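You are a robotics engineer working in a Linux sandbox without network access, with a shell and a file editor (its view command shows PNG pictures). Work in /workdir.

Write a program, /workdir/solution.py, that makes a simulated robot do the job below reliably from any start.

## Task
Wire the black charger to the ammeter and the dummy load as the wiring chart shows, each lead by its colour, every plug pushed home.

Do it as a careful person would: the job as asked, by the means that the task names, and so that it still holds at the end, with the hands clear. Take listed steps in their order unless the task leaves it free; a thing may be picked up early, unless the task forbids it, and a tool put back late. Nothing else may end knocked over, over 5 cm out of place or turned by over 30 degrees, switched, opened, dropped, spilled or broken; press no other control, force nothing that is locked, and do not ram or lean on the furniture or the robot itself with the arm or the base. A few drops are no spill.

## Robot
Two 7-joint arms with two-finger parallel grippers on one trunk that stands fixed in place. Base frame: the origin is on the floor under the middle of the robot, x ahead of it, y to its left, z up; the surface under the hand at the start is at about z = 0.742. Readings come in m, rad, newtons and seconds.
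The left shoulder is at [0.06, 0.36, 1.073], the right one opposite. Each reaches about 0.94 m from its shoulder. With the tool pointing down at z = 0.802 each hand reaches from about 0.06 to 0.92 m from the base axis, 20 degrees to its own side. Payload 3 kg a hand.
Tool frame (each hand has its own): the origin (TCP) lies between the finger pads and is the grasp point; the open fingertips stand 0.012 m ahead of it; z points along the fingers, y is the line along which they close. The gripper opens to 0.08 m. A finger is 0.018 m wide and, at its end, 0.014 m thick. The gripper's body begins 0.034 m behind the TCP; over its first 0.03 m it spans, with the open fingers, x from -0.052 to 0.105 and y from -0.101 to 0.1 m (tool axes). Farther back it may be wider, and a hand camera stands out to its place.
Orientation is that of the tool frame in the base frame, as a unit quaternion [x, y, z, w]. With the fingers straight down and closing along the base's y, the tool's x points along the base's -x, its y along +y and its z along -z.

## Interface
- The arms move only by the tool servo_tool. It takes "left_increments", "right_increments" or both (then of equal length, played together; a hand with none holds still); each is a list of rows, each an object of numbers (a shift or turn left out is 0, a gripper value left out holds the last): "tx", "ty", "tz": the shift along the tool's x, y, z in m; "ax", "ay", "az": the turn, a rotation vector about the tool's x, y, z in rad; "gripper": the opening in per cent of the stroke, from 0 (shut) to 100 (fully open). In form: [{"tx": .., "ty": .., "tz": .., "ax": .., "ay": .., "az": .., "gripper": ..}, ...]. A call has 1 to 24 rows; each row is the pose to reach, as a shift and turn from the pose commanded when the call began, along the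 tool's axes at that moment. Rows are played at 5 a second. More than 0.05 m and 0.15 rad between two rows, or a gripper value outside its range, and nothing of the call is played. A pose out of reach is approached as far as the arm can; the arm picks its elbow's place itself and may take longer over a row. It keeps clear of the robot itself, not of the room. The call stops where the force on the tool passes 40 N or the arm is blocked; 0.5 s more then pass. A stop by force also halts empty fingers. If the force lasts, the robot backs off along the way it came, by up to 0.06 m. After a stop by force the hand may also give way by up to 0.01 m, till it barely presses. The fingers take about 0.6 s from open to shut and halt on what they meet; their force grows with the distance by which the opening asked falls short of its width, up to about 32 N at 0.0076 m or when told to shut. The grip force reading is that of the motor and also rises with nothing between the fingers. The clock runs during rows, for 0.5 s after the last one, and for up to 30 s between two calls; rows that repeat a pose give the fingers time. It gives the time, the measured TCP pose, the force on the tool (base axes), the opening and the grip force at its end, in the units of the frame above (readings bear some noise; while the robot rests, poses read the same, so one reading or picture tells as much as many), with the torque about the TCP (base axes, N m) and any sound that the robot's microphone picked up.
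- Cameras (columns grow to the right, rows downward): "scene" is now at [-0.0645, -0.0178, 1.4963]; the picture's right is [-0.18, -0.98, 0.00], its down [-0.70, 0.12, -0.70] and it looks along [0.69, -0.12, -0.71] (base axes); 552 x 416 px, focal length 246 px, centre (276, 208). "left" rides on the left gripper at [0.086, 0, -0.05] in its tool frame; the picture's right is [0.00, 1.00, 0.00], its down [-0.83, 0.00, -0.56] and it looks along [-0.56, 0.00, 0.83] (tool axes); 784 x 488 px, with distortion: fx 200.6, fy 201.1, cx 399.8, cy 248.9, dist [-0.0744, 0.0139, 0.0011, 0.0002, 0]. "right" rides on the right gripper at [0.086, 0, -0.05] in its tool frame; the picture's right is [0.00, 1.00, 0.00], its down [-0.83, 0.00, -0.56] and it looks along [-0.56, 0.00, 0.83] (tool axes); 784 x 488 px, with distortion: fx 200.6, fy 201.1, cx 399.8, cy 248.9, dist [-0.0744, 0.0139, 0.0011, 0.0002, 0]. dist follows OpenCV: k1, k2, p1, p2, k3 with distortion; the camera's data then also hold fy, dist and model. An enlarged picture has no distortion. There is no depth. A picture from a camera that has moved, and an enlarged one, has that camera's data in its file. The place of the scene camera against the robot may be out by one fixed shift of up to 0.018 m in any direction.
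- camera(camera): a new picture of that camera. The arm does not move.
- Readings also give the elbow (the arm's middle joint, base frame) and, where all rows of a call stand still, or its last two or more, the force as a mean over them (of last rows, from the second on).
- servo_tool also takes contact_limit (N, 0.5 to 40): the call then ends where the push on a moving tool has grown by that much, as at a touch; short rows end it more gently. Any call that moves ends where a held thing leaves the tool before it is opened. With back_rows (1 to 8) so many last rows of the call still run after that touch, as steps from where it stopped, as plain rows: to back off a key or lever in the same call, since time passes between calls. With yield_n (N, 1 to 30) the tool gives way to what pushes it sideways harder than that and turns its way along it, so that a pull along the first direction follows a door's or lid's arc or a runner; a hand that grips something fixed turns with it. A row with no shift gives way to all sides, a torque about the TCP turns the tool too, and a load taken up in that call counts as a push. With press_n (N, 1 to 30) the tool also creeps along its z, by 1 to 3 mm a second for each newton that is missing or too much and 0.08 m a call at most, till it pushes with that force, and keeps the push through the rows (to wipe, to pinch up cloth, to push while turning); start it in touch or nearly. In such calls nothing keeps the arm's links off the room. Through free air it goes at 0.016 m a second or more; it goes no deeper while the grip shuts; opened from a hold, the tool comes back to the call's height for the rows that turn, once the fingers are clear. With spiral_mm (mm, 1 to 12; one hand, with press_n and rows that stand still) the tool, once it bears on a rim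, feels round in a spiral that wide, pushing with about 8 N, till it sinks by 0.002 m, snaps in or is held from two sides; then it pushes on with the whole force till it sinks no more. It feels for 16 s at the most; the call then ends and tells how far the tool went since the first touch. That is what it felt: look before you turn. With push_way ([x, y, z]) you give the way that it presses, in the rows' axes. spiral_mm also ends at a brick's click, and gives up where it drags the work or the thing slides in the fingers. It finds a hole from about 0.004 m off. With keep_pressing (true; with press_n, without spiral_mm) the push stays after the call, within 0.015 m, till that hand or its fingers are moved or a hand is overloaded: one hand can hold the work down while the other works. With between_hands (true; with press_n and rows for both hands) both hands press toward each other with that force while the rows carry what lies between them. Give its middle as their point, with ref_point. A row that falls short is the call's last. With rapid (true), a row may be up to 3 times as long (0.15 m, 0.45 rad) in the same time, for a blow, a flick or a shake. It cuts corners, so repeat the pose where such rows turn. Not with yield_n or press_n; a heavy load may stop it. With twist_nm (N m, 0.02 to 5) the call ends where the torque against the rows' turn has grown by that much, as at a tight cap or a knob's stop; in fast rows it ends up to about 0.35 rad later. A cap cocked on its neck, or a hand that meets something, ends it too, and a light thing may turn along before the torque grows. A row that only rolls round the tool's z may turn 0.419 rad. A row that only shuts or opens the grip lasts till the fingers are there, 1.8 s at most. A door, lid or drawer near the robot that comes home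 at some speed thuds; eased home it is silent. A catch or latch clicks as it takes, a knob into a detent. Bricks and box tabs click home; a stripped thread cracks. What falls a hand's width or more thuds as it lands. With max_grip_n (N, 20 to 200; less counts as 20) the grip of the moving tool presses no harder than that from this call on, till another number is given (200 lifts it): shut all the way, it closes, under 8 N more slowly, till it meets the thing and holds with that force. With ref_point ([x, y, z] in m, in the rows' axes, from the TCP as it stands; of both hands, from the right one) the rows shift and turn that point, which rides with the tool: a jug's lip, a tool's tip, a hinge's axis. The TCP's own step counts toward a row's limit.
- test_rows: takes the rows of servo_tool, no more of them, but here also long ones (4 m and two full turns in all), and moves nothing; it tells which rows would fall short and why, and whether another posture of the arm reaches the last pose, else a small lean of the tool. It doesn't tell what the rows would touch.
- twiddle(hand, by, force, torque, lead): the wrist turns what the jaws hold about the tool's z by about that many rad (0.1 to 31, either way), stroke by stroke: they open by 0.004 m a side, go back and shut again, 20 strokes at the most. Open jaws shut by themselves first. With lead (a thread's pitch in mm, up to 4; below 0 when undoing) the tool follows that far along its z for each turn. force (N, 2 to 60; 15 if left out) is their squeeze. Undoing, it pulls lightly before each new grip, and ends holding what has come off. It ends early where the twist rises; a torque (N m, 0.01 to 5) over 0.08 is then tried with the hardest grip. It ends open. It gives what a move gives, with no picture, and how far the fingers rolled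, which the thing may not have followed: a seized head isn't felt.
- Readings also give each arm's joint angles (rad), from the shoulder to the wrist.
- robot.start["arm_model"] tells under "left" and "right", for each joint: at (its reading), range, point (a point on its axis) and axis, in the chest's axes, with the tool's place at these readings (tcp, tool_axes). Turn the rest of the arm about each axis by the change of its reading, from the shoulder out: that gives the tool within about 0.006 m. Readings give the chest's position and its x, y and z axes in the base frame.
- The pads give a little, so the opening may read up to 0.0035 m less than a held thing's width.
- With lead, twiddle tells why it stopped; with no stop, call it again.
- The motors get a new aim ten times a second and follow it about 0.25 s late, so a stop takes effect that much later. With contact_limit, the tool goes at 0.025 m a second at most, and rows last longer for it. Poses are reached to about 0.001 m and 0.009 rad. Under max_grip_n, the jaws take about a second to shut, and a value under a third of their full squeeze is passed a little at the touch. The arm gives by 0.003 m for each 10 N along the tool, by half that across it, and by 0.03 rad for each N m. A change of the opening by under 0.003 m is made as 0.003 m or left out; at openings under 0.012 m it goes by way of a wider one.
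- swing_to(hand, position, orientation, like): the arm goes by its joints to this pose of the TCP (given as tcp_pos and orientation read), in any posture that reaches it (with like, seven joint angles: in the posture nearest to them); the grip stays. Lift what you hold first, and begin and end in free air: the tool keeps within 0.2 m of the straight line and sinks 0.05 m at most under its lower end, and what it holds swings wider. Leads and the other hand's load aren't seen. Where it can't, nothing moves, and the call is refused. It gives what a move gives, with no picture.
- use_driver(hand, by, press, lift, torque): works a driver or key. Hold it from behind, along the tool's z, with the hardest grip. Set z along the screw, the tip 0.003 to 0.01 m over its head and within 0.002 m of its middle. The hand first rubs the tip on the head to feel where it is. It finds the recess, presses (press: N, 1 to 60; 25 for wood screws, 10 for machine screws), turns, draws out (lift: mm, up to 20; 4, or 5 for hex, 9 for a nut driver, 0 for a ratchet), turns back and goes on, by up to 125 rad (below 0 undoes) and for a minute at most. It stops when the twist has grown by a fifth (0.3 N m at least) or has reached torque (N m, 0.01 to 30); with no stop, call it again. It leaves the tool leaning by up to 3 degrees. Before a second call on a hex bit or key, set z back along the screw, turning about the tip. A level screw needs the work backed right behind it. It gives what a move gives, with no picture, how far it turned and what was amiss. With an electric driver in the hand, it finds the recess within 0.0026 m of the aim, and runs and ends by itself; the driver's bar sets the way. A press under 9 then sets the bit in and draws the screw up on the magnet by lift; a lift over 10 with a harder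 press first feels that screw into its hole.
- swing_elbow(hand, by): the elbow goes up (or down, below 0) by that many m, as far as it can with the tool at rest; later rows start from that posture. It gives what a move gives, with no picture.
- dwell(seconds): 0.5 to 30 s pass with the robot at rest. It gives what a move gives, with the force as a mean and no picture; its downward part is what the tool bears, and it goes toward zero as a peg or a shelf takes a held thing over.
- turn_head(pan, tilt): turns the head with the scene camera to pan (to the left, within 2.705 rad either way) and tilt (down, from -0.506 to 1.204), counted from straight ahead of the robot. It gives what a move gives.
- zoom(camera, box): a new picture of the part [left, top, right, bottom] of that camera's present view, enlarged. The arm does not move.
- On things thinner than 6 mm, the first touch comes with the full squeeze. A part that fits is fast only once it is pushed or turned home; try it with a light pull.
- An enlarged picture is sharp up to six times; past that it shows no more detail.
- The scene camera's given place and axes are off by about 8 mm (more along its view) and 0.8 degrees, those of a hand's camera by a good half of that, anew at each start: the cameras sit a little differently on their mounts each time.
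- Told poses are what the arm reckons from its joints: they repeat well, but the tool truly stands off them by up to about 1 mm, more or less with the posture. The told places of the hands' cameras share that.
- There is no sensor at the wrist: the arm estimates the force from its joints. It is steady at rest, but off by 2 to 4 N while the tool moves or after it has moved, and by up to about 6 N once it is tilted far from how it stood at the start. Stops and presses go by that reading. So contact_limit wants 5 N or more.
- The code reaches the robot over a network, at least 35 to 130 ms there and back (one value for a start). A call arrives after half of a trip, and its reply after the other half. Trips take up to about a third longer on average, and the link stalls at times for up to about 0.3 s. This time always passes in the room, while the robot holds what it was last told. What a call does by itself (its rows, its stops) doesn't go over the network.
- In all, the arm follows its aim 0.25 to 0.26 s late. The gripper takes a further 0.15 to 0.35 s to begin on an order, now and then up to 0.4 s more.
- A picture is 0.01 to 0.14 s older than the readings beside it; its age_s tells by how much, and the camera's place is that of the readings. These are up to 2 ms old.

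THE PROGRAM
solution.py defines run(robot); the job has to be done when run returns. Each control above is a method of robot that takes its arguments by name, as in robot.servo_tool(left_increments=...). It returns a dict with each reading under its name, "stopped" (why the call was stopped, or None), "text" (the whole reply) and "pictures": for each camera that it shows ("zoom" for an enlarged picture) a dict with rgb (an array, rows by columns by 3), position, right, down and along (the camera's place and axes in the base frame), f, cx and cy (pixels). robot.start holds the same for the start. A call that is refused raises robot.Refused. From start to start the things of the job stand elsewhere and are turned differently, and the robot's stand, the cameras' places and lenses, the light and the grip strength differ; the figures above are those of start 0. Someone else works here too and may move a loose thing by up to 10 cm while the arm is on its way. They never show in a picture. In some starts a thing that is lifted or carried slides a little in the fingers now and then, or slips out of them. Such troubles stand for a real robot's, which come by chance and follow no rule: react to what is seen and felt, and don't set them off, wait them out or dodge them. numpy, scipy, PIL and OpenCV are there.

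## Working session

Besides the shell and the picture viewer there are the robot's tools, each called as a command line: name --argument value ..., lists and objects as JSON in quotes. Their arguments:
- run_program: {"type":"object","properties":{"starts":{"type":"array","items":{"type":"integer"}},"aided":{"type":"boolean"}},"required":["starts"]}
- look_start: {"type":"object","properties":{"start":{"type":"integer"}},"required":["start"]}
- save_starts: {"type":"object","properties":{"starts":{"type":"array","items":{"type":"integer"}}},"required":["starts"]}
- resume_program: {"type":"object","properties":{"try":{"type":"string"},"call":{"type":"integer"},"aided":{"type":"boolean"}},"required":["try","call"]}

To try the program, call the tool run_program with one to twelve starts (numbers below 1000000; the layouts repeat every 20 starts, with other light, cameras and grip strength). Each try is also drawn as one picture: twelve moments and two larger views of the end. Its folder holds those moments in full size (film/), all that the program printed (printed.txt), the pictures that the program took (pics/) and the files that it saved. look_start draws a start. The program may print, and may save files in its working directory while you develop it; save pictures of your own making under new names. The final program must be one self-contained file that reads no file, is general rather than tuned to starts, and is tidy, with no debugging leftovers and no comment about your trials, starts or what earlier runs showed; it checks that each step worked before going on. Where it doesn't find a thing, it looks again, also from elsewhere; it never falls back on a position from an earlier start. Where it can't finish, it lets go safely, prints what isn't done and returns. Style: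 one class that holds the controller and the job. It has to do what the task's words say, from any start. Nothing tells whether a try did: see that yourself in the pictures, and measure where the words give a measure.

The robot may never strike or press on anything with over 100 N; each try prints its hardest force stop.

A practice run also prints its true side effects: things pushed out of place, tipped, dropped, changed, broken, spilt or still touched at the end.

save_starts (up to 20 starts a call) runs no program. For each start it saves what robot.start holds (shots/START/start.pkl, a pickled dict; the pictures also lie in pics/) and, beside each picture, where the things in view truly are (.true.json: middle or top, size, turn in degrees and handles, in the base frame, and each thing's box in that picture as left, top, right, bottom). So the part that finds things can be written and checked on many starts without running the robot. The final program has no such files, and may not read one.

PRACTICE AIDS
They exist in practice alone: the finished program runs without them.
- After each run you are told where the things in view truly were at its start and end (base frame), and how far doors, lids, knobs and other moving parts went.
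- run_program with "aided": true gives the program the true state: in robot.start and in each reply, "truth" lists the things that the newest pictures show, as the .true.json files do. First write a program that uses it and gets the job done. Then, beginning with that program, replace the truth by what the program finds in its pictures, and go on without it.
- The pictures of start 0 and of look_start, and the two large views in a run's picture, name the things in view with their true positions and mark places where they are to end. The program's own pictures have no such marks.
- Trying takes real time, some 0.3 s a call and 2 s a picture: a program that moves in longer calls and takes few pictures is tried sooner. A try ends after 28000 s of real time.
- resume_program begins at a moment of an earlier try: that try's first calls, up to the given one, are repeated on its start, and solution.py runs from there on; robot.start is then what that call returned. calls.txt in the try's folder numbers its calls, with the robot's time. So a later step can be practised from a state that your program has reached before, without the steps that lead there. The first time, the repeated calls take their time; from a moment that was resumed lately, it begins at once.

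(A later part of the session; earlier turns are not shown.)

```bash
cd /workdir; sed -n 268,304p dev/p_vision.py; echo ------; sed -n 1,400p dev/p_job.py
```

```text
    def along(self, plug, back):
        """The point of a plug's axis that lies so far behind its shoulder."""
        return plug.at - np.multiply.outer(back, self.heading(plug.yaw))

    def middle(self, plug):
        return self.along(plug, BODY / 2)

    def top_view(self, views, middle, half):
        """The bench seen from straight above, a millimetre to a cell; later views take the place of earlier ones.
        For each cell it holds the likeness to each lead's colour, and how far each lead, shadows apart, covers it."""
        xs, ys = (middle[k] + np.arange(-half[k], half[k], 0.001) for k in (0, 1))
        grid = np.stack(np.meshgrid(xs, ys, TABLE + 0.005, indexing="ij"), -1)[:, :, 0]
        rgb, seen = self.sample(views[0], grid)
        for view in views[1:]:
            sharper, within = self.sample(view, grid)
            rgb[within] = sharper[within]
        pixels = self.project(views[0], grid).astype(np.float32)
        seen &= cv2.remap(self.standing_things(views[0]), pixels, None, cv2.INTER_NEAREST) == 0
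        light = cv2.GaussianBlur((rgb * self.white[views[0].hand]).max(-1), (0, 0), 1.5)
        ground = cv2.morphologyEx(light, cv2.MORPH_CLOSE, cv2.getStructuringElement(cv2.MORPH_ELLIPSE, (29, 29)))
        shown = {colour: self.likeness(views[0], rgb, colour, ground) * seen for colour in CHART}
        cover = {colour: np.minimum(2 * layer, 1) for colour, layer in shown.items()}
        cover["black"] = np.minimum(2 * cv2.blur(np.clip(5 * shown["black"] - 4, 0, 1), (3, 3)), 1)
        cover["unseen"] = np.where(seen & (ground > 0.35 * np.median(ground[seen])), 0, 0.5)
        return Rec(views=views, corner=grid[0, 0], rgb=rgb, seen=seen, shown=shown, cover=cover)

    def clutter(self, points, but=()):
        """How far cables or other things cover some points of the bench, from 0 to 1, leaving out some layers."""
        cells = np.clip(np.round((points - self.bench.corner)[..., :2] * 1000).astype(int), 0, np.array(self.bench.seen.shape) - 1)
        layers = [layer[cells[..., 0], cells[..., 1]] for name, layer in self.bench.cover.items() if name not in but]
        return float(np.max(layers, 0).mean())

    def clutter_round(self, at, yaw, but=()):
        """How far the ground that a plug and the fingers need at a spot is covered."""
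        return self.clutter(at + np.mgrid[-0.05:0.025:0.003, -0.03:0.031:0.003, 0:1].reshape(3, -1).T @ self.plug_axes(yaw).T, but)

    def follow_cable(self, view, colour, start, yaw):
------
    # ------------------------------------------------------------------ survey

    def camera_pose(self, hand, at, yaw, tilt):
        """The tool's pose that puts the hand's camera at a point."""
        pose = np.array([*at, yaw, tilt, 0.0])
        return self.shifted(pose, -self.axes_of(pose) @ self.nominal_at[hand])

    def panel_line(self):
        """The x of the fixed panels and the y of the middle of the three cases."""
        return self.places["ammeter"][0], (self.places["charger"][1] + self.places["load"][1]) / 2

    def from_edge(self, point):
        """How far a point lies inside the free part of the bench, which ends at the front edge and at both sides."""
        x, y = self.panel_line()
        return min(point[0] - x + APRON, APRON_SIDE - abs(point[1] - y))

    def find_devices(self):
        for hand, x, y in (("right", 0.36, 0.0), ("right", 0.46, -0.12), ("left", 0.36, 0.16), ("left", 0.48, 0.24),
                           ("right", 0.28, 0.0)):
            self.travel(hand, self.camera_pose(hand, (x, y, TABLE + 0.30), 0, rad(15)), opening=0.08)
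            self.balance_white(self.picture(hand))
            view = self.close_up(hand, [(x + 0.3, y + dy, TABLE + SOCKET_HEIGHT) for dy in (-0.33, 0.33)], 0.03)
            for device in DEVICES:
                place = None if device in self.places else self.spot_device(view, device)
                if place is not None:
                    self.places[device] = place
            if len(self.places) == len(DEVICES):
                return
        raise Setback("not found: " + ", ".join(d for d in DEVICES if d not in self.places))

    def sight_rings(self, view, places, reach):
        """Where the free sockets of the devices at about the given places show in a picture."""
        sightings = []
        for device, place in places.items():
            yaw = place[3]
            for colour in DEVICES[device].sockets:
                near = self.socket(device, colour, place)
                ray = near - self.eye(view)[0]
                distance = np.linalg.norm(ray)
                if (device, colour) in self.seated or ray @ self.heading(yaw) < 0.45 * distance:
                    continue
                point, score = self.find_ring(view, near, yaw, reach)
                if score > 0.45:
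                    sightings.append(Rec(view=view, device=device, colour=colour, point=point, pixel=self.project(view, point),
                                         metres=distance / view.focal[0], error=0.0002 + 0.3 * distance / view.focal[0]))
        return sightings

    def adjust(self, sightings):
        """Fits the devices' places and the errors of the camera mounts to all sightings of the rings."""
        before = np.concatenate([self.mount[hand] for hand in HANDS] + [self.places[device] for device in DEVICES])
        prior = np.append(np.zeros(12), before[12:])
        spread = np.array(([0.004] * 3 + [0.01] * 3) * 2 + [0.03, 0.03, 0.002, 0.2] * 3)

        def unpack(z):
            x = prior + z * spread
            return dict(zip(HANDS, x[:12].reshape(2, 6))), dict(zip(DEVICES, x[12:].reshape(3, 4)))

        def residual(z):
            mounts, places = unpack(z)
            misses = [(self.project(s.view, self.socket(s.device, s.colour, places[s.device]), mounts[s.view.hand]) - s.pixel)
                      * s.metres / s.error for s in sightings]
            heights = [(place[2] - TABLE - SOCKET_HEIGHT) / 0.0007 for place in places.values()]
            return np.concatenate([*misses, heights, z])

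        self.mount, self.places = unpack(least_squares(residual, (before - prior) / spread, loss="soft_l1", max_nfev=25).x)

    def calibrate(self):
        """Each hand looks at the sockets from several sides, which gives their places and its camera's error."""
        sightings = []
        for hand, devices in (("right", ("ammeter", "load")), ("left", ("ammeter", "charger"))):
            x = min(self.places[device][0] for device in devices)
            y = np.mean([self.places[device][1] for device in devices])
            own = 0
            for back, aside, height, yaw, tilt in ((0.25, 0, 0.28, 0, 0), (0.14, 0.1, 0.2, -50, 0), (0.21, 0, 0.09, 0, 25),
                                                   (0.19, -0.1, 0.13, 35, 20), (0.13, 0, 0.2, 0, -15)):
                pose = self.camera_pose(hand, (x - back, y + SIDE[hand] * aside, TABLE + height), SIDE[hand] * rad(yaw), rad(tilt))
                while self.within_reach(hand, pose) is None or self.clearance(pose, 0.08) < 0.02:
                    pose = self.shifted(pose, [-0.02, SIDE[hand] * 0.015, 0.005])
                self.travel(hand, pose, opening=0.08)
                view = self.picture(hand)
                if not own:
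                    self.balance_white(view)
                seen = self.sight_rings(view, self.places, 0.014 if own < 12 else 0.008)
                own += len(seen)
                sightings += seen
                self.adjust(sightings)
            if own < 10:
                raise Setback(f"the {hand} camera saw too few sockets")

    def sight_charger(self, hand):
        """The loose charger's present place, from its free sockets, or None if none of them shows."""
        if all(("charger", colour) in self.seated for colour in DEVICES["charger"].sockets):
            return None
        place = self.places["charger"]
        view = self.close_up(hand, place[:3], 0.13)
        seen = self.sight_rings(view, {"charger": place}, 0.012)
        if not seen:
            found = self.spot_device(view, "charger")
            if found is None:
                return None
            place = np.array([*found[:2], place[2], found[3]])
            seen = self.sight_rings(view, {"charger": place}, 0.012)
        spread = np.array([0.02, 0.02, 0, 0.03])

        def residual(z):
            misses = [(self.project(view, self.socket("charger", s.colour, place + z * spread)) - s.pixel) * s.metres / 0.0005
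                      for s in seen]
            return np.concatenate([*misses, z])

        return place + least_squares(residual, np.zeros(4), loss="soft_l1").x * spread

    def look_round(self, attempt=0):
        """Looks over the bench from above and lists the plugs that are still to be wired."""
        hand = self.watcher
        x, y = self.panel_line()
        back, aside, height = ((0.24, 0, 0.33), (0.2, 0.17, 0.29), (0.2, -0.17, 0.29), (0.3, 0, 0.29), (0.16, 0, 0.27))[attempt % 5]
        pose = self.camera_pose(hand, (x - back, y + aside + SIDE[hand] * 0.03, TABLE + height), 0, rad(-5))
        if self.within_reach(hand, pose) is None:
            hand = self.watcher = HANDS[1 - HANDS.index(hand)]
        self.park(HANDS[1 - HANDS.index(hand)])
        self.unwind(hand)
        self.travel(hand, pose, opening=0.08, step=0.048)
        seen = self.sight_charger(hand)
        if seen is not None:
            self.places["charger"] = seen
        corners = ((-0.31, -0.03), (-0.31, 0.34), (0.07, 0.4))
        halves = [self.close_up(hand, [(x + dx, y + side * dy, TABLE) for dx, dy in corners], 0.005) for side in (-1, 1)]
        self.bench = self.whole_bench = self.top_view([self.picture(hand), *halves], (x - 0.1, y), (0.26, 0.5))
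        for socket in sorted(self.seated, reverse=True):
            if self.came_out(*socket):
                self.seated.remove(socket)
        self.loose = [plug for colour in CHART if self.free_sockets(colour) for plug in self.likely_plugs(colour)]

    def came_out(self, device, colour):
        """Whether a socket that had its plug shows empty again. Black doesn't show against the charger's case,
        so there it counts whether more black plugs lie about than there should be."""
        if (device, colour) == ("charger", "black"):
            return sum(plug.doubt < 0.25 for plug in self.find_plugs(colour)) > len(self.free_sockets(colour))
        plug = self.seated_plug(device, colour)
        view = self.best_view(plug.at)
        return self.body_shows(view, plug) < 0.3 and self.find_ring(view, plug.at, plug.yaw, 0.005)[1] > 0.64

    def likely_plugs(self, colour):
        """The loose plugs of a lead: what shows now, and what was seen before and may be half hidden now."""
        found = self.find_plugs(colour)
        for plug in found:
            if plug.doubt > 0.25:
                plug.doubt += 0.2 * sum(c == colour and np.linalg.norm(at - self.middle(plug)) < 0.012 for c, at in self.mirages)
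        for old in [plug for plug in self.loose if plug.colour == colour]:
            same = [plug for plug in found if np.linalg.norm(self.middle(plug) - self.middle(old)) < 0.008]
            shows = self.body_shows(self.best_view(old.at), old)
            if not same and shows > 0.5:
                old.doubt, old.sure = max(old.doubt, 0.4), False
                found.append(old)
            elif same and old.sure and same[0].doubt > 0.25 and shows > 0.55:
                found = [old if plug is same[0] else plug for plug in found]
        return sorted((plug for plug in found if plug.doubt < 0.6), key=lambda p: p.doubt)[:len(self.free_sockets(colour))]

    # ------------------------------------------------------------------ planning

    def grip_pose(self, plug, tilt, reverse=False):
        """The pose that grips a lying plug."""
        height = 0.012 * np.cos(tilt) + 0.009 * abs(np.sin(tilt)) + GRIP_LIFT
        back = BODY / 2 + (GRIP_BACK - BODY / 2) * tilt / rad(28) * (-1 if reverse else 1)
        at = plug.at - back * self.heading(plug.yaw)
        return np.array([at[0], at[1], TABLE + height, plug.yaw + np.pi * reverse, tilt, 0.0])

    def hold_of(self, plug, pose):
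        """How a plug lies in the hand: how far its shoulder is ahead of and above the tool's middle when
        the plug is level, and the tilt that the tool then has."""
        offset = plug.at - pose[:3]
        return np.array([offset @ self.heading(pose[3]), offset[2], pose[4]])

    @staticmethod
    def holding_pose(hold, at, yaw, roll=0.0):
        """The tool's pose that brings a held plug's shoulder level to a point."""
        offset = Rotation.from_euler("ZX", [yaw, roll]).apply([hold[0], 0, hold[1]])
        return np.array([*(at - offset), yaw, hold[2], roll])

    def seat_pose(self, hand, hold, socket, seated):
        """The pose at which a held plug is home, rolled as far as the neighbours require, and the hand's room there."""
        seats = [(None, -1.0)]
        for roll in rad(sorted(range(-39, 40, 3), key=abs)):
            pose = self.within_reach(hand, self.holding_pose(hold, self.socket(*socket), self.places[socket[0]][3], roll))
            if pose is not None and seats[-1][1] < 0.005:
                seats.append((pose, min(self.clearance(pose, 0.021, seated=seated - {socket}), 0.005)))
        return max(seats, key=lambda seat: seat[1] if seat[0] is None else seat[1] - 0.001 * abs(seat[0][5]))

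    def finger_clutter(self, pose, colour):
        """How far cables cover the open fingers' landing places, and how far other leads run between them."""
        def strip(across):
            along, across = np.meshgrid(np.linspace(-0.012, 0.012, 13), across)
            return tips + along[..., None] * self.heading(pose[3]) + across[..., None] * self.heading(pose[3] + np.pi / 2)

        tips = pose[:3] + 0.006 * self.axes_of(pose)[:, 2]
        return (self.clutter(strip(np.r_[-0.028:-0.011:0.002, 0.012:0.029:0.002]))
                + 1.5 * self.clutter(strip(np.r_[-0.012:0.0121:0.001]), but=[colour]))

    def grip_fits(self, hand, plug, tilt, reverse=False, ignore=(), room=0.004):
        """The grip pose if the arm reaches it and the hand has room on its way down, else None."""
        pose = self.within_reach(hand, self.grip_pose(plug, tilt, reverse))
        if pose is None or self.cramp(hand, pose) > 1:
            return None
        descent = (self.shifted(pose, UP * z) for z in (0, 0.02, 0.04))
        return pose if all(self.clearance(step, GRIP_OPEN, (plug, *ignore)) >= room for step in descent) else None

    def grips(self, plug, ignore=(), room=0.004):
        """All ways to take hold of a plug, whether or not it can then be wired."""
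        for hand, reverse, tilt in product(HANDS, (False, True), rad(np.array([8, 25, -20]))):
            pose = self.grip_fits(hand, plug, tilt, reverse, ignore, room)
            if pose is not None:
                yield hand, tilt, reverse, pose

    def nearest_case(self, point):
        """The distance of a point from the nearest case, and that case's yaw."""
        return min((self.case_distance(device, point), place[3]) for device, place in self.places.items())

    def gap(self, plug, other):
        """The least distance between the axes of two plugs."""
        one, two = (self.along(p, np.linspace(-PIN, BODY + TAIL, 8)) for p in (plug, other))
        return np.linalg.norm(one[:, None] - two, axis=-1).min()

    @staticmethod
    def moved(plug, shift):
        return Rec(colour=plug.colour, at=plug.at + shift, yaw=plug.yaw)

    def in_the_way(self, spot, plug):
        """Whether a plug that is put on a spot lies where another one still has to be raked out."""
        for other in self.stuck:
            room, yaw = self.nearest_case(self.middle(other))
            lane = [self.moved(other, -s * self.heading(yaw)) for s in np.arange(0, OPEN_GROUND - room + 0.01, 0.02)]
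            if other is not plug and any(self.gap(spot, place) < 0.04 for place in lane):
                return True
        return False

    def seat_room(self, socket, seated):
        """The most room that either hand has at a socket."""
        holds = [np.array([GRIP_BACK, -0.008 - GRIP_LIFT, rad(tilt)]) for tilt in (27, 31)]
        return max(self.seat_pose(hand, hold, socket, seated)[1] for hold in holds for hand in HANDS)

    def obstructs(self, socket):
        """Whether a plug in this socket would cramp the hand at a free one, more so than the other way round."""
        for other in self.free_sockets():
            left = self.seat_room(other, self.seated | {socket}) if other != socket and other[0] == socket[0] else np.inf
            if left < 0.003 and left < min(self.seat_room(other, self.seated) - 0.0005, self.seat_room(socket, self.seated | {other})):
                return True
        return False

    def direct_moves(self, plug, devices, ignore=()):
        """The ways to take a plug from where it lies straight to a socket."""
        for device, hand in product(devices, HANDS):
            for tilt in rad([27, 31, 22]):
                pose = self.grip_fits(hand, plug, tilt, ignore=ignore)
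                if pose is None:
                    continue
                seat, room = self.seat_pose(hand, self.hold_of(plug, pose), (device, plug.colour), self.seated)
                if room > 0:
                    strain = max(self.stretch(hand, p)[0] for p in (pose, seat))
                    cost = (10 * max(strain - 0.64, 0) + 1.5 * self.cramp(hand, pose) + self.cramp(hand, seat)
                            + 0.3 * abs(pose[3] - seat[3]) + abs(seat[5]) + 3 * np.linalg.norm((seat - pose)[:3])
                            + 3 * self.finger_clutter(pose, plug.colour) + 4 * self.nearest_case(plug.at)[0] + 300 * max(0.003 - room, 0))
                    yield Rec(act=self.wire, plug=plug, hand=hand, tilt=tilt, reverse=False, device=device,
                              path=[pose, seat], cost=cost)
                if room > 0.003:
                    break

    def staging_moves(self, plug, devices):
        """The ways to lay a plug down elsewhere so that it can be wired from there."""
        x, y = self.panel_line()
        anchors = [self.socket(*key) for key in self.seated if key[1] == plug.colour]
        grips = list(self.grips(plug))
        spots = []
        for back, aside, yaw in product(np.arange(0.08, 0.22, 0.02), np.arange(-0.3, 0.31, 0.03), rad(np.arange(-66, 67, 22))):
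            spot = Rec(colour=plug.colour, at=np.array([x - back, y + aside, TABLE + PLUG_HALF]), yaw=yaw)
            if grips and np.linalg.norm(spot.at - plug.at) > 0.03 and all(np.linalg.norm(spot.at - at) < LEAD_REACH for at in anchors):
                spot.cost = (8 * self.clutter_round(spot.at, yaw) + 2 * np.linalg.norm(spot.at - plug.at)
                             + 0.1 * abs(self.wrap(yaw - plug.yaw)) + 0.05 * abs(yaw) + 0.05 * self.random.random())
                spots.append(spot)
        count = 0
        for spot in sorted(spots, key=lambda s: s.cost)[:300]:
            for hand, tilt, reverse, pose in [] if self.in_the_way(spot, plug) else grips:
                down = self.grip_fits(hand, spot, tilt, reverse, ignore=(plug,), room=0.008)
                if down is not None and abs(down[3] - pose[3]) < rad(200):
                    if any(self.stretch(m.hand, m.path[0])[0] < 0.675 and self.cramp(m.hand, m.path[0]) < 0.4
                           for m in self.direct_moves(spot, devices, ignore=(plug,))):
                        count += 1
                        yield Rec(act=self.relay, plug=plug, hand=hand, tilt=tilt, reverse=reverse, path=[pose, down],
                                  cost=spot.cost + 3 * self.finger_clutter(pose, plug.colour))
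                    break
            if count >= 4:
                return

    def rake_entry(self, hand, plug, point, way, yaw, wanted):
        """Where the shut fingertips can come down beyond a point, as near to the wanted gap as there is room for.
        Gives the poses of the descent and the gap, or None."""
        for gap, tilt in product(np.arange(wanted, 0.001, -0.002), rad(np.array([12, 20, 27, 33]))):
            heel = 0.012 * np.sin(tilt) + 0.009 * np.cos(tilt) * (way @ self.heading(yaw))
            at = point - (gap + 0.014 * abs(way @ self.heading(yaw + np.pi / 2))) * way - heel * self.heading(yaw)
            height = 0.012 * np.cos(tilt) + 0.009 * np.sin(tilt) + 0.001
            start = self.within_reach(hand, np.array([at[0], at[1], TABLE + height, yaw, tilt, 0]))
            if start is None or self.cramp(hand, start) > 1 or self.clearance(start, 0, (plug,)) < 0.0015:
                continue
            descent = [self.shifted(start, 0.015 * UP - s * self.axes_of(start)[:, 2]) for s in (0.05, 0.033, 0.017, 0)]
            if all(self.clearance(pose, 0, (plug,)) > 0.0015 for pose in descent):
                return [descent[0], descent[-1], start], gap
        return None

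    def rakes(self, plug, cable, way, yaw):
        """The ways to set the shut fingers behind a plug or its cable, so as to shove it along a way."""
        handles = [(self.along(plug, back), self.heading(plug.yaw), gap) for back, gap in ((0.023, 0.016), (0.046, 0.01))]
        handles += [(b, b - a, 0.01) for a, b in zip(cable[:5], cable[1:])]
        for hand, (point, line, wanted) in product(HANDS, handles):
            entry = self.rake_entry(hand, plug, point, way, yaw, wanted) if abs(way @ line) < 0.82 * np.linalg.norm(line) else None
            if entry is not None:
                descent, gap = entry
                slack = max(np.linalg.norm(point - plug.at) - 0.03, 0)
                ground = descent[-1][:3] + np.mgrid[-0.008:0.009:0.002, -0.014:0.015:0.002, 0:1].reshape(3, -1).T
                yield Rec(act=self.rake, hand=hand, descent=descent, idle=gap - 0.5 * wanted + 0.6 * slack,
                          cost=3 * slack + 0.6 * (1 - gap / wanted) + self.clutter(ground))

    def pinches(self, colour, point, yaw):
        """The ways to bring the open fingers down round a cable that lies on the bench."""
        for hand, tilt, _, pose in self.grips(Rec(at=point + BODY / 2 * self.heading(yaw), yaw=yaw)):
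            yield Rec(act=self.draw, hand=hand, descent=[self.shifted(pose, z * UP) for z in (0.045, 0.012, 0.0005 - GRIP_LIFT)],
                      idle=0, cost=4 * self.finger_clutter(pose, colour) + 0.3 * abs(tilt) + 0.3 * self.cramp(hand, pose))

    def best_shift(self, plug, way):
        """How far a plug is best moved along a way to be gripped there: the cost, the length, and the plug that
        it would run into, if any. None if no length will do."""
        others = [other for other in self.loose if other is not plug]
        shifts = []
        for length in np.arange(0.03, 0.155, 0.015):
            spot = self.moved(plug, length * way)
            if self.from_edge(spot.at) > 0.05 and next(self.grips(spot, self.loose, 0.012), None):
                lane = [self.moved(plug, s * way) for s in np.arange(0.015, length, 0.015)]
                blocker = next((other for other in others if self.gap(spot, other) < 0.04
                                or any(self.gap(place, other) < min(0.022, self.gap(plug, other) - 0.002) for place in lane)), None)
                cost = 2 * length + 0.5 * self.in_the_way(spot, plug) + 3 * self.clutter_round(spot.at, spot.yaw, but=[plug.colour])
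                shifts.append((cost + (blocker is not None), length, blocker))
        return min(shifts, key=lambda shift: shift[0], default=None)

    def shifting_moves(self, plug):
        """The ways to shove a plug, or draw it by its cable, to where it can be gripped."""
        yaw = self.nearest_case(self.middle(plug))[1]
        others = [self.middle(other) for other in self.loose if other is not plug]
        cable = self.trace_cable(plug)
        pinches = [((a + b) / 2 - plug.at, pinch) for a, b in zip(cable, cable[1:])
                   for pinch in self.pinches(plug.colour, (a + b) / 2, np.arctan2(*(a - b)[1::-1]))]
        for turn in rad(np.array([180, 155, 205, 130, 230, 90, 270, 45, 315, 0])):
            way = self.heading(yaw + turn)
            shift = self.best_shift(plug, way)
            if shift is None:
                continue
            cost, length, blocker = shift
            pulls = [Rec(**dict(vars(pinch), cost=pinch.cost + 0.1 + 3 * np.linalg.norm(np.cross(line, way))))
                     for line, pinch in pinches if line @ way > 0.4 * np.linalg.norm(line)]
            for move in [*self.rakes(plug, cable, way, yaw), *pulls]:
                hand, start = move.hand, move.descent[-1]
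                end = self.shifted(start, (move.idle + length) * way)
                lane = self.between([start, end], 0.015, 1)
                if (self.from_edge(end) > (0.04 if move.act == self.rake else -0.02) and self.at_ease(hand, end)
                        and all(self.clearance(pose, 0, self.loose) > 0.0015 for pose in lane)):
                    sweeps_plug = any(np.linalg.norm((pose[:3] - other)[:2]) < 0.03 for pose in lane for other in others)
                    swept = np.linspace(start[:3], end[:3], 80)[:, None] + np.outer([-0.012, 0, 0.012], np.cross(UP, way))
                    move.plug, move.path, move.blocker = plug, [start, end], blocker
                    move.cost += (cost + 0.15 * abs(turn - np.pi) + 0.5 * sweeps_plug + self.stretch(hand, start)[0] + plug.doubt
                                  + 90 * (move.idle + length) * self.clutter(swept, but=[plug.colour, "unseen"])
                                  + 0.25 * self.setbacks_at(plug) * self.random.random())
                    yield move

    def fetching_moves(self, plug):
        """The ways to lift a lead whose free end hangs over the bench's edge and lay it back. The plug is its seated end."""
        crossing = self.edge_crossing(plug.colour)
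        tail = self.along(plug, BODY + TAIL)
        for move in self.pinches(plug.colour, *crossing) if crossing else ():
            start = move.descent[-1]
            length = np.linalg.norm(start[:3] - tail)
            high = np.array([*(tail + length * np.array([-0.1, 0, 0.85])), *start[3:]])
            for side in (-1, 1):
                down = self.raised(self.shifted(high, length * np.array([-0.3, 0.55 * side, 0])), TABLE + 0.025)
                if self.at_ease(move.hand, down) and self.clearance(down, 0) > 0.01:
                    path = [start, self.raised(0.75 * start + 0.25 * high, TABLE + 0.11), high, self.raised(down, TABLE + 0.12), down]
                    yield Rec(act=self.draw, plug=plug, hand=move.hand, descent=move.descent, path=path,
                              cost=move.cost + 4 * self.clutter_round(down[:3], down[3]) + self.stretch(move.hand, high)[0]
                              + 10 * max(0.12 - self.from_edge(down), 0))

    def towing_moves(self, plug):
        """The ways for the right hand to take a plug and draw its lead out from under the charger."""
        x = self.panel_line()[0]
        for hand, tilt, reverse, pose in self.grips(plug):
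            spots = [Rec(at=np.array([x - back, self.places["charger"][1] - aside, TABLE + PLUG_HALF]), yaw=rad(-110))
                     for back, aside in ((0.2, 0.6), (0.16, 0.38))]
            far, down = (self.within_reach(hand, self.grip_pose(spot, tilt, reverse)) for spot in spots)
            if hand == "right" and far is not None and down is not None:
                yield Rec(act=self.tow, plug=plug, hand=hand, tilt=tilt, reverse=reverse, path=[pose, far, down],
                          cost=10 * plug.at[0] + abs(pose[3] - far[3]) / 5)

    def setbacks_at(self, plug):
        return sum(colour == plug.colour and np.linalg.norm(at - plug.at) < 0.015 for colour, at in self.failures)
```

```bash
cd /workdir; sed -n 400,810p dev/p_job.py
```

```text
    def setbacks_with(self, colour):
        return sum(c == colour for c, _ in self.failures)

    def trial_path(self, move):
        """The poses that the arm has to reach for a move."""
        if move.act in (self.rake, self.draw):
            return [*move.descent, *move.path[1:]]
        path = [self.shifted(pose, s * (UP - self.heading(pose[3]))) for pose in move.path for s in (0.06, 0, 0.06)]
        view = self.viewpoint(move.hand, move.plug, move.path[0][3])
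        return [path[0] if view is None else view, *path[1:-1]]

    def best_move(self, kind, plugs, patience, **wishes):
        """The cheapest move of a kind that the arm can follow, leaving out plugs at which too many have failed."""
        moves = [move for plug in plugs if self.setbacks_at(plug) < patience for move in kind(plug, **wishes)]
        for move in sorted(moves, key=lambda m: m.cost + 0.3 * self.setbacks_at(m.plug))[:8]:
            self.park(HANDS[1 - HANDS.index(move.hand)])
            if self.arm_follows(move.hand, self.trial_path(move)):
                return move
        return None

    def gripping_move(self, plugs, devices):
        """Takes a plug straight to a socket if that can be done, else to a better spot."""
        return (self.best_move(self.direct_moves, plugs, 2, devices=devices)
                or self.best_move(self.staging_moves, plugs, 3, devices=devices))

    def freeing_move(self, plugs):
        """Shifts a plug into the open, or first lays aside another that is in the way of that."""
        move = self.best_move(self.shifting_moves, plugs, 7)
        if move and move.blocker:
            devices = [device for device, _ in self.free_sockets(move.blocker.colour)]
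            return self.best_move(self.staging_moves, [move.blocker], 2, devices=devices) or move
        return move

    def next_move(self):
        """While no plugs stand in the way, all loose ones are brought into the open. Then they are wired lead by
        lead, from the panels toward the robot. A plug at the bench's edge goes before its twin, which would pull it off."""
        def room(plug):
            return self.nearest_case(self.middle(plug))[0]

        for colour in filter(self.runs_under_charger, CHART):
            move = self.best_move(self.towing_moves, [plug for plug in self.loose if plug.colour == colour], 3)
            if move and self.setbacks_with(colour) < 8:
                return move
        for device, colour in sorted(self.seated):
            if self.free_sockets(colour) and not any(plug.colour == colour and plug.doubt < 0.4 for plug in self.loose):
                move = self.best_move(self.fetching_moves, [self.seated_plug(device, colour)], 3)
                if move:
                    return move
        self.stuck = [plug for plug in self.loose if not next(self.grips(plug, self.loose), None)]
        covered = [plug for plug in self.loose if self.covered and self.gap(plug, self.covered) < 0.006]
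        self.covered = None
        for plug in covered + sorted(self.stuck, key=room, reverse=True):
            move = self.freeing_move([plug])
            if move:
                return move
        usable = [socket for socket in self.free_sockets() if self.seat_room(socket, self.seated) > 0]
        harmless = [socket for socket in usable if not self.obstructs(socket)]
        leads = {plug.colour: [p for p in self.loose if p.colour == plug.colour] for plug in self.loose}
        order = sorted(leads, key=lambda c: (min(p.doubt for p in leads[c]) > 0.35, len(self.free_sockets(c)),
                                             min(map(room, leads[c]))))
        for sockets, patience in ((harmless, 5), (harmless, 10), (usable, 20)):
            for colour in order:
                devices = [device for device, c in sockets if c == colour]
                if devices and self.setbacks_with(colour) < patience:
                    at_edge = [plug for plug in leads[colour] if self.from_edge(self.middle(plug)) < 0.055]
                    move = (self.gripping_move(at_edge, devices) or self.gripping_move(leads[colour], devices)
                            or self.freeing_move(leads[colour]))
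                    if move:
                        return move
        return None

    # ------------------------------------------------------------------ handling

    def viewpoint(self, hand, plug, yaw):
        """The pose for a close picture of a plug from above, or None."""
        pose = self.camera_pose(hand, self.middle(plug) + 0.17 * UP, yaw, rad(-5))
        for _ in range(12):
            if self.within_reach(hand, pose) is not None and self.clearance(pose, GRIP_OPEN) > 0.015:
                return self.within_reach(hand, pose)
            pose = self.shifted(pose, [-0.015, SIDE[hand] * 0.008, 0.003])
        return None

    def landing(self, plug, pose):
        """How far along a plug the fingers come down so as to miss the cables; from there they slide to the grip."""
        def cost(offset):
            path = [self.shifted(pose, s * self.heading(plug.yaw)) for s in np.linspace(0, offset, 4)]
            if min(self.clearance(p, GRIP_OPEN, (plug,)) for p in path) < 0.002:
                return np.inf
            chance = 0.03 * self.setbacks_at(plug) * self.random.random()
            return self.finger_clutter(path[-1], plug.colour) + (0.6 if offset < 0 else 1.2) * abs(offset) + chance

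        return min(np.arange(-8, 8) * 0.005, key=cost)

    def inspect(self, hand, plug, yaw, tolerance):
        """Corrects a plug's place from a close picture; it is a setback if the plug is farther off than a tolerance."""
        middle, pose = self.middle(plug), self.viewpoint(hand, plug, yaw)
        if pose is None:
            raise Setback(f"there is no view of the {plug.colour} plug from above")
        self.travel(hand, pose, opening=GRIP_OPEN)
        view = self.close_up(hand, middle, 0.06)
        self.bench = self.top_view([view], middle, (0.075, 0.075))
        near = [p for p in self.find_plugs(plug.colour) if p.doubt < 0.55 and np.linalg.norm(self.middle(p) - middle) < 0.025]
        seen = self.refine_plug(view, near[0]) if near else None
        if seen is None:
            self.mirages.append((plug.colour, middle))
            self.loose = [other for other in self.loose if other is not plug]
            raise Setback(f"no {plug.colour} plug lies where one seemed to be")
        off = np.linalg.norm(seen.at - plug.at)
        plug.at, plug.yaw, plug.doubt, plug.sure = seen.at, seen.yaw, min(plug.doubt, 0.2), True
        if off > tolerance:
            raise Setback(f"the {plug.colour} plug doesn't lie as it was seen")

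    def pick(self, move):
        """Looks at the plug once more from close by, grips it and tells how it lies in the hand."""
        hand, plug = move.hand, move.plug
        self.watcher = hand
        self.inspect(hand, plug, move.path[0][3], 0.015)
        pose = self.grip_fits(hand, plug, move.tilt, move.reverse, room=0.0015)
        if pose is None:
            raise Setback(f"there is no room to grip the {plug.colour} plug")
        offset = self.landing(plug, pose)
        down = self.shifted(pose, offset * self.heading(plug.yaw))
        if self.finger_clutter(down, plug.colour) > 0.22 and not self.setbacks_at(plug) and self.setbacks_with(plug.colour) < 4:
            self.covered = plug
            raise Setback(f"other leads lie over the {plug.colour} plug")
        self.travel(hand, self.shifted(down, UP * 0.045))
        self.move(hand, self.shifted(down, UP * 0.018), step=0.02)
        self.settle(hand, self.shifted(down, UP * 0.018))
        if self.move(hand, down, step=0.004, touch=7):
            if self.here(hand)[2] > pose[2] + 0.003:
                raise Setback(f"something is in the way of the fingers at the {plug.colour} plug")
            pose = self.raised(pose, max(pose[2], self.here(hand)[2] + 0.0005))
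        if np.abs(self.here(hand) - pose)[:3].max() > 0.001:
            self.move(hand, pose, step=0.005, touch=10)
        stopped = self.grip(hand, 0)
        pinches_cable = self.opening(hand) > ON_CHAMFERS and self.finger_clutter(pose, plug.colour) > 0.12
        if stopped or pinches_cable or not self.holds_plug(hand):
            raise Setback(f"the fingers didn't close on the {plug.colour} plug")
        self.loose = [other for other in self.loose if other is not plug]
        hold = self.hold_of(plug, self.here(hand))
        self.back_out(hand, plug)
        return hold

    def back_out(self, hand, plug):
        """Draws a gripped plug backward along the bench, so that a cable lying across it slides off over the pin."""
        path = [self.shifted(self.here(hand), 0.003 * UP)]
        for _ in range(5):
            pose = self.shifted(path[-1], 0.0005 * UP - 0.01 * self.heading(plug.yaw))
            tail = self.along(plug, BODY + TAIL + 0.01 * len(path))
            if self.clearance(pose, 0.013) < 0.003 or self.within_reach(hand, pose) is None or self.nearest_case(tail)[0] < 0.01:
                break
            path.append(pose)
        self.move(hand, *path)

    def holds_plug(self, hand):
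        return 0.0105 < self.opening(hand) < 0.0175 and self.reading[hand + "_grasp_force"] > 10

    def carry(self, hand, goal):
        now = self.here(hand)
        path = self.route(now, goal, 0.013)
        if self.move(hand, self.raised(now, min(now[2] + 0.02, path[0][2])), *path, step=0.022, touch=14):
            raise Setback("a cable is caught")
        if not self.holds_plug(hand):
            raise Setback("the plug slipped out of the fingers")

    def measure_hold(self, hand, colour, hold):
        """A carried plug may have slid in the fingers, so its lie is read off a close picture. None if that is unclear."""
        at, axes = self.held_plug(self.tool(hand), hold)
        view = self.close_up(hand, at + axes @ [CHAMFER - BODY, 0, 0], 0.013)
        seen, score = self.read_hold(view, hold)
        if score < 1.2 or not self.tail_shows(view, colour, seen):
            return None
        if abs(seen[2] - hold[2]) > rad(14) or abs(seen[0] - GRIP_BACK) > 0.009:
            raise Setback("the plug has slid too far in the fingers")
        return seen

    def lift_clear(self, hand, opening):
        """Lifts a hand slowly, so that cables slide off the fingers. While one holds on, the hand goes down
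        again and tries it turned."""
        self.snagged.add(hand)
        low = self.here(hand)
        with suppress(Setback):
            for turn, width in ((0, opening), (70, 0.06), (-70, 0)):
                if turn:
                    self.move(hand, np.array([low[0] - 0.03, low[1], TABLE + 0.135, low[3] + rad(turn), 0, 0]), step=0.02, touch=14)
                if not self.move(hand, self.raised(self.here(hand), max(low[2], TABLE + 0.2)), step=0.02, opening=width, touch=10):
                    return

    def let_go(self, hand):
        """Opens the fingers, draws them off along their own line and lifts them."""
        self.grip(hand, 0.022)
        clear = self.shifted(self.here(hand), -0.035 * self.tool(hand)[1][:, 2])
        with suppress(Setback):
            self.move(hand, clear, self.shifted(clear, [-0.015, 0, 0.03]), step=0.018, touch=12)
        self.lift_clear(hand, 0.06)

    def lay_down(self, hand, pose):
        self.carry(hand, self.shifted(pose, UP * 0.015))
        self.move(hand, pose, step=0.004, touch=6)
        self.let_go(hand)

    def relay(self, move):
        self.pick(move)
        self.lay_down(move.hand, move.path[1])

    def push_home(self, hand, seat, rest):
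        """Finds the socket and pushes harder and harder till the plug snaps home. Pushing a little downward
        too helps to keep a loose case in its place."""
        ahead = self.heading(seat[3])

        def depth():
            return (self.here(hand) - seat)[:3] @ ahead

        self.feel_in(hand, ahead)
        entered = 0.002 - PIN < depth() < 0.001 and np.linalg.norm(np.cross((self.here(hand) - seat)[:3], ahead)) < 0.006
        for forward, down in ((12, 0), (22, 2), (29, 4), (31, 7), (33, 9), (34, 10), (35, 10)):
            if self.snapped() or not entered or depth() > 0.008 or (forward > 25 and depth() < -0.009):
                break
            self.lean(hand, forward * ahead - down * UP, rest)
        home = self.snapped()
        self.ease(hand, rest)
        if entered and not home and abs(depth()) < 0.0025:
            before = depth()
            self.lean(hand, -8 * ahead, rest)
            home = before - depth() < 0.001
            self.ease(hand, rest)
        return home

    def wire(self, move):
        hand, socket = move.hand, (move.device, move.plug.colour)
        hold = self.pick(move)
        seat = move.path[1]
        ahead = self.heading(seat[3])
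        ready = self.shifted(seat, 0.06 * (UP - ahead))
        self.carry(hand, ready)
        if move.device == "charger":
            seen = self.sight_charger(hand)
            if seen is not None and np.linalg.norm((seen - self.places["charger"])[:2]) > 0.012:
                raise Setback("the charger has been moved")
        for again in (False, True):
            seen = self.measure_hold(hand, move.plug.colour, hold)
            if seen is not None:
                hold = seen
            elif again:
                break
            seat, room = self.seat_pose(hand, hold, socket, self.seated)
            if room < -0.0015:
                raise Setback(f"the hand has no room at the {socket[1]} socket of the {socket[0]}")
            before = self.shifted(seat, -(PIN + 0.005) * ahead)
            self.move(hand, self.shifted(before, -0.015 * ahead + 0.01 * UP), self.shifted(before, -0.012 * ahead), step=0.018)
            self.move(hand, before, step=0.004, touch=10)
            self.settle(hand, before)
            home = self.push_home(hand, seat, self.force(hand))
            if move.device == "charger":
                self.places["charger"][:3] += np.clip((self.here(hand) - seat)[:3] @ ahead - 0.001, 0, 0.012) * ahead
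            if home:
                self.seated.add(socket)
                self.failures = [failure for failure in self.failures if failure[0] != socket[1]]
                self.let_go(hand)
                return
            self.move(hand, self.shifted(self.here(hand), -0.025 * ahead), step=0.005)
            self.move(hand, ready, step=0.018)
        raise Setback(f"the {socket[1]} plug didn't go into the {socket[0]}")

    def reach_down(self, move, opening):
        """Brings the fingertips down to the bench for shifting a plug; tells whether they met something on the way."""
        hand, plug, (above, near, start) = move.hand, move.plug, move.descent
        self.watcher = hand
        unsure = any(plug is other for other in self.loose) and plug.doubt > 0.35 and not plug.sure and not self.setbacks_at(plug)
        self.failures.append((plug.colour, plug.at))
        if unsure:
            self.inspect(hand, plug, start[3], 0.005)
        self.travel(hand, above, opening=opening)
        if self.move(hand, near, step=0.006, touch=8):
            self.move(hand, above, step=0.015)
            raise Setback(f"something is in the way of the fingers at the {plug.colour} lead")
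        self.settle(hand, near)
        return self.move(hand, start, step=0.003, touch=6) and self.here(hand)[2] > start[2] + 0.002

    def rake(self, move):
        hand, (start, end) = move.hand, move.path
        way = (end - start)[:3] / np.linalg.norm((end - start)[:3])
        if self.reach_down(move, 0):
            further = self.shifted(start, 0.01 * way)
            self.move(hand, self.raised(further, self.here(hand)[2] + 0.001), step=0.005, touch=12)
            self.move(hand, further, step=0.003, touch=6)
        self.move(hand, self.raised(end, max(end[2], self.here(hand)[2] + 0.0005)), step=0.005, touch=12)
        self.move(hand, self.shifted(self.here(hand), 0.003 * UP - 0.025 * way), step=0.01, touch=8)
        self.lift_clear(hand, 0)

    def draw(self, move):
        """Pinches a cable and draws it along a path, as far as it follows easily."""
        hand = move.hand
        self.reach_down(move, GRIP_OPEN)
        if self.grip(hand, 0) or not 0.001 < self.opening(hand) < 0.0055:
            raise Setback(f"the fingers didn't close on the {move.plug.colour} cable")
        self.move(hand, self.shifted(self.here(hand), 0.005 * UP), step=0.005)
        for pose in move.path[1:]:
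            self.move(hand, self.shifted(pose, 0.005 * UP), step=0.01, touch=7)
        self.let_go(hand)

    def tow(self, move):
        """Draws a lead out from under the charger, which is tipped meanwhile, as the lead may be hooked round a foot."""
        self.pick(move)
        self.failures.append((move.plug.colour, move.plug.at))
        far = self.raised(move.path[1], TABLE + 0.08)
        self.move("right", self.between([self.raised(self.here("right"), far[2]), far], 0.05, np.inf)[0], step=0.02, touch=6)
        way_back = self.tip_charger()
        try:
            held = self.move("right", far, step=0.02, touch=7)
        finally:
            self.move("left", way_back[0], step=0.002)
            self.move("left", *way_back[1:], step=0.01)
            self.park("left")
        if held:
            raise Setback("the lead is still held under the charger")
        self.lay_down("right", self.bare_spot("right", move.path[2]))

    def tip_charger(self):
        """A finger pad of the open left hand presses on the top of the charger's side and lifts it onto its
        right feet. Gives the poses that set it down again and lead away from it."""
        place, (width, depth, height) = self.places["charger"], DEVICES["charger"].size
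        ahead, left = self.heading(place[3]), self.heading(place[3] + np.pi / 2)
        corner = np.array([*place[:2], TABLE + height - 0.012, place[3], 0, rad(-16)])
        corner = self.shifted(corner, (width / 2 + 0.015) * left - self.axes_of(corner) @ [0, 0.04, 0.012])
        poses = (self.within_reach("left", self.shifted(corner, along * ahead)) for along in np.arange(depth / 2, 0.03, -0.01))
        beside = next((pose for pose in poses if pose is not None), None)
        if beside is None:
            raise Setback("the charger's side is out of reach")
        above = self.shifted(beside, 0.05 * UP)
        self.move("left", *self.route(self.here("left"), above, 0.08), opening=0.08)
        if self.move("left", beside, step=0.01, touch=7):
            self.move("left", above)
            raise Setback("something is in the way beside the charger")
        rest = self.force("left")
        self.move("left", self.shifted(beside, -0.012 * left), step=0.003, touch=5)
        for _ in range(10):
            if (self.force("left") - rest) @ left < 10:
                self.lean("left", -14 * left, rest)
        low = self.here("left")
        for _ in range(8):
            if (low - self.here("left"))[:3] @ left < 0.0065:
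                self.nudge("left", 0.0032 * UP - 0.002 * left, (0.35, 0.7, 1, 1))
        return low, beside, above

    def bare_spot(self, hand, near):
        """A level pose for laying a plug down, near a given one, where the bench was barest at the last look."""
        self.bench = self.whole_bench

        def cost(pose):
            return (8 * self.clutter_round(pose[:3] + GRIP_BACK * self.heading(pose[3]), pose[3]) + self.cramp(hand, pose)
                    + 2 * np.linalg.norm((pose - near)[:2]) + 0.1 * self.random.random())

        spots = sorted((np.array([self.panel_line()[0] - back, near[1] + aside, TABLE + 0.019, *near[3:5], 0.0])
                        for back, aside in product(np.arange(0.12, 0.23, 0.02), np.arange(-0.09, 0.091, 0.03))), key=cost)
        return next((spot for spot in spots[:20] if self.arm_follows(hand, [self.raised(spot, self.here(hand)[2]), spot])), spots[0])

    def recover(self):
        """Puts down whatever a hand still holds and lifts both hands clear."""
        for hand in HANDS:
            now = self.here(hand)
            if 0.002 < self.opening(hand) < 0.02 and now[2] > TABLE + 0.025:
                spot = self.bare_spot(hand, now)
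                with suppress(*self.troubles):
                    self.move(hand, self.raised(spot, now[2]), step=0.02, touch=12)
                with suppress(*self.troubles):
                    self.move(hand, self.raised(self.here(hand), spot[2]) * [1, 1, 1, 1, 1, 0], step=0.004, touch=6)
            elif hand not in self.snagged and (now[2] > TABLE + 0.16 or now[2] > TABLE + 0.1 and self.opening(hand) > 0.025):
                continue
            with suppress(*self.troubles):
                self.let_go(hand)

    def work(self):
        """Looks, makes the best move and looks again, till all plugs show in their sockets or nothing helps."""
        looks = 0
        for _ in range(70):
            move = None
            try:
                self.look_round(looks)
                if not self.free_sockets():
                    return
                move = self.next_move()
                looks = 0 if move else looks + 1
                if move:
                    move.act(move)
            except self.troubles as trouble:
                print("Trying again:", trouble)
                if move:
                    self.failures.append((move.plug.colour, move.plug.at))
                else:
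                    looks += 1
                self.recover()
            if looks > 6:
                return

    def run(self):
        try:
            self.find_devices()
            self.calibrate()
            self.work()
        except self.troubles as trouble:
            print("Giving up:", trouble)
        for hand in HANDS:
            with suppress(*self.troubles):
                self.park(hand)
        for device, colour in self.free_sockets():
            print(f"Not done: the {colour} lead isn't plugged into the {device}.")
```

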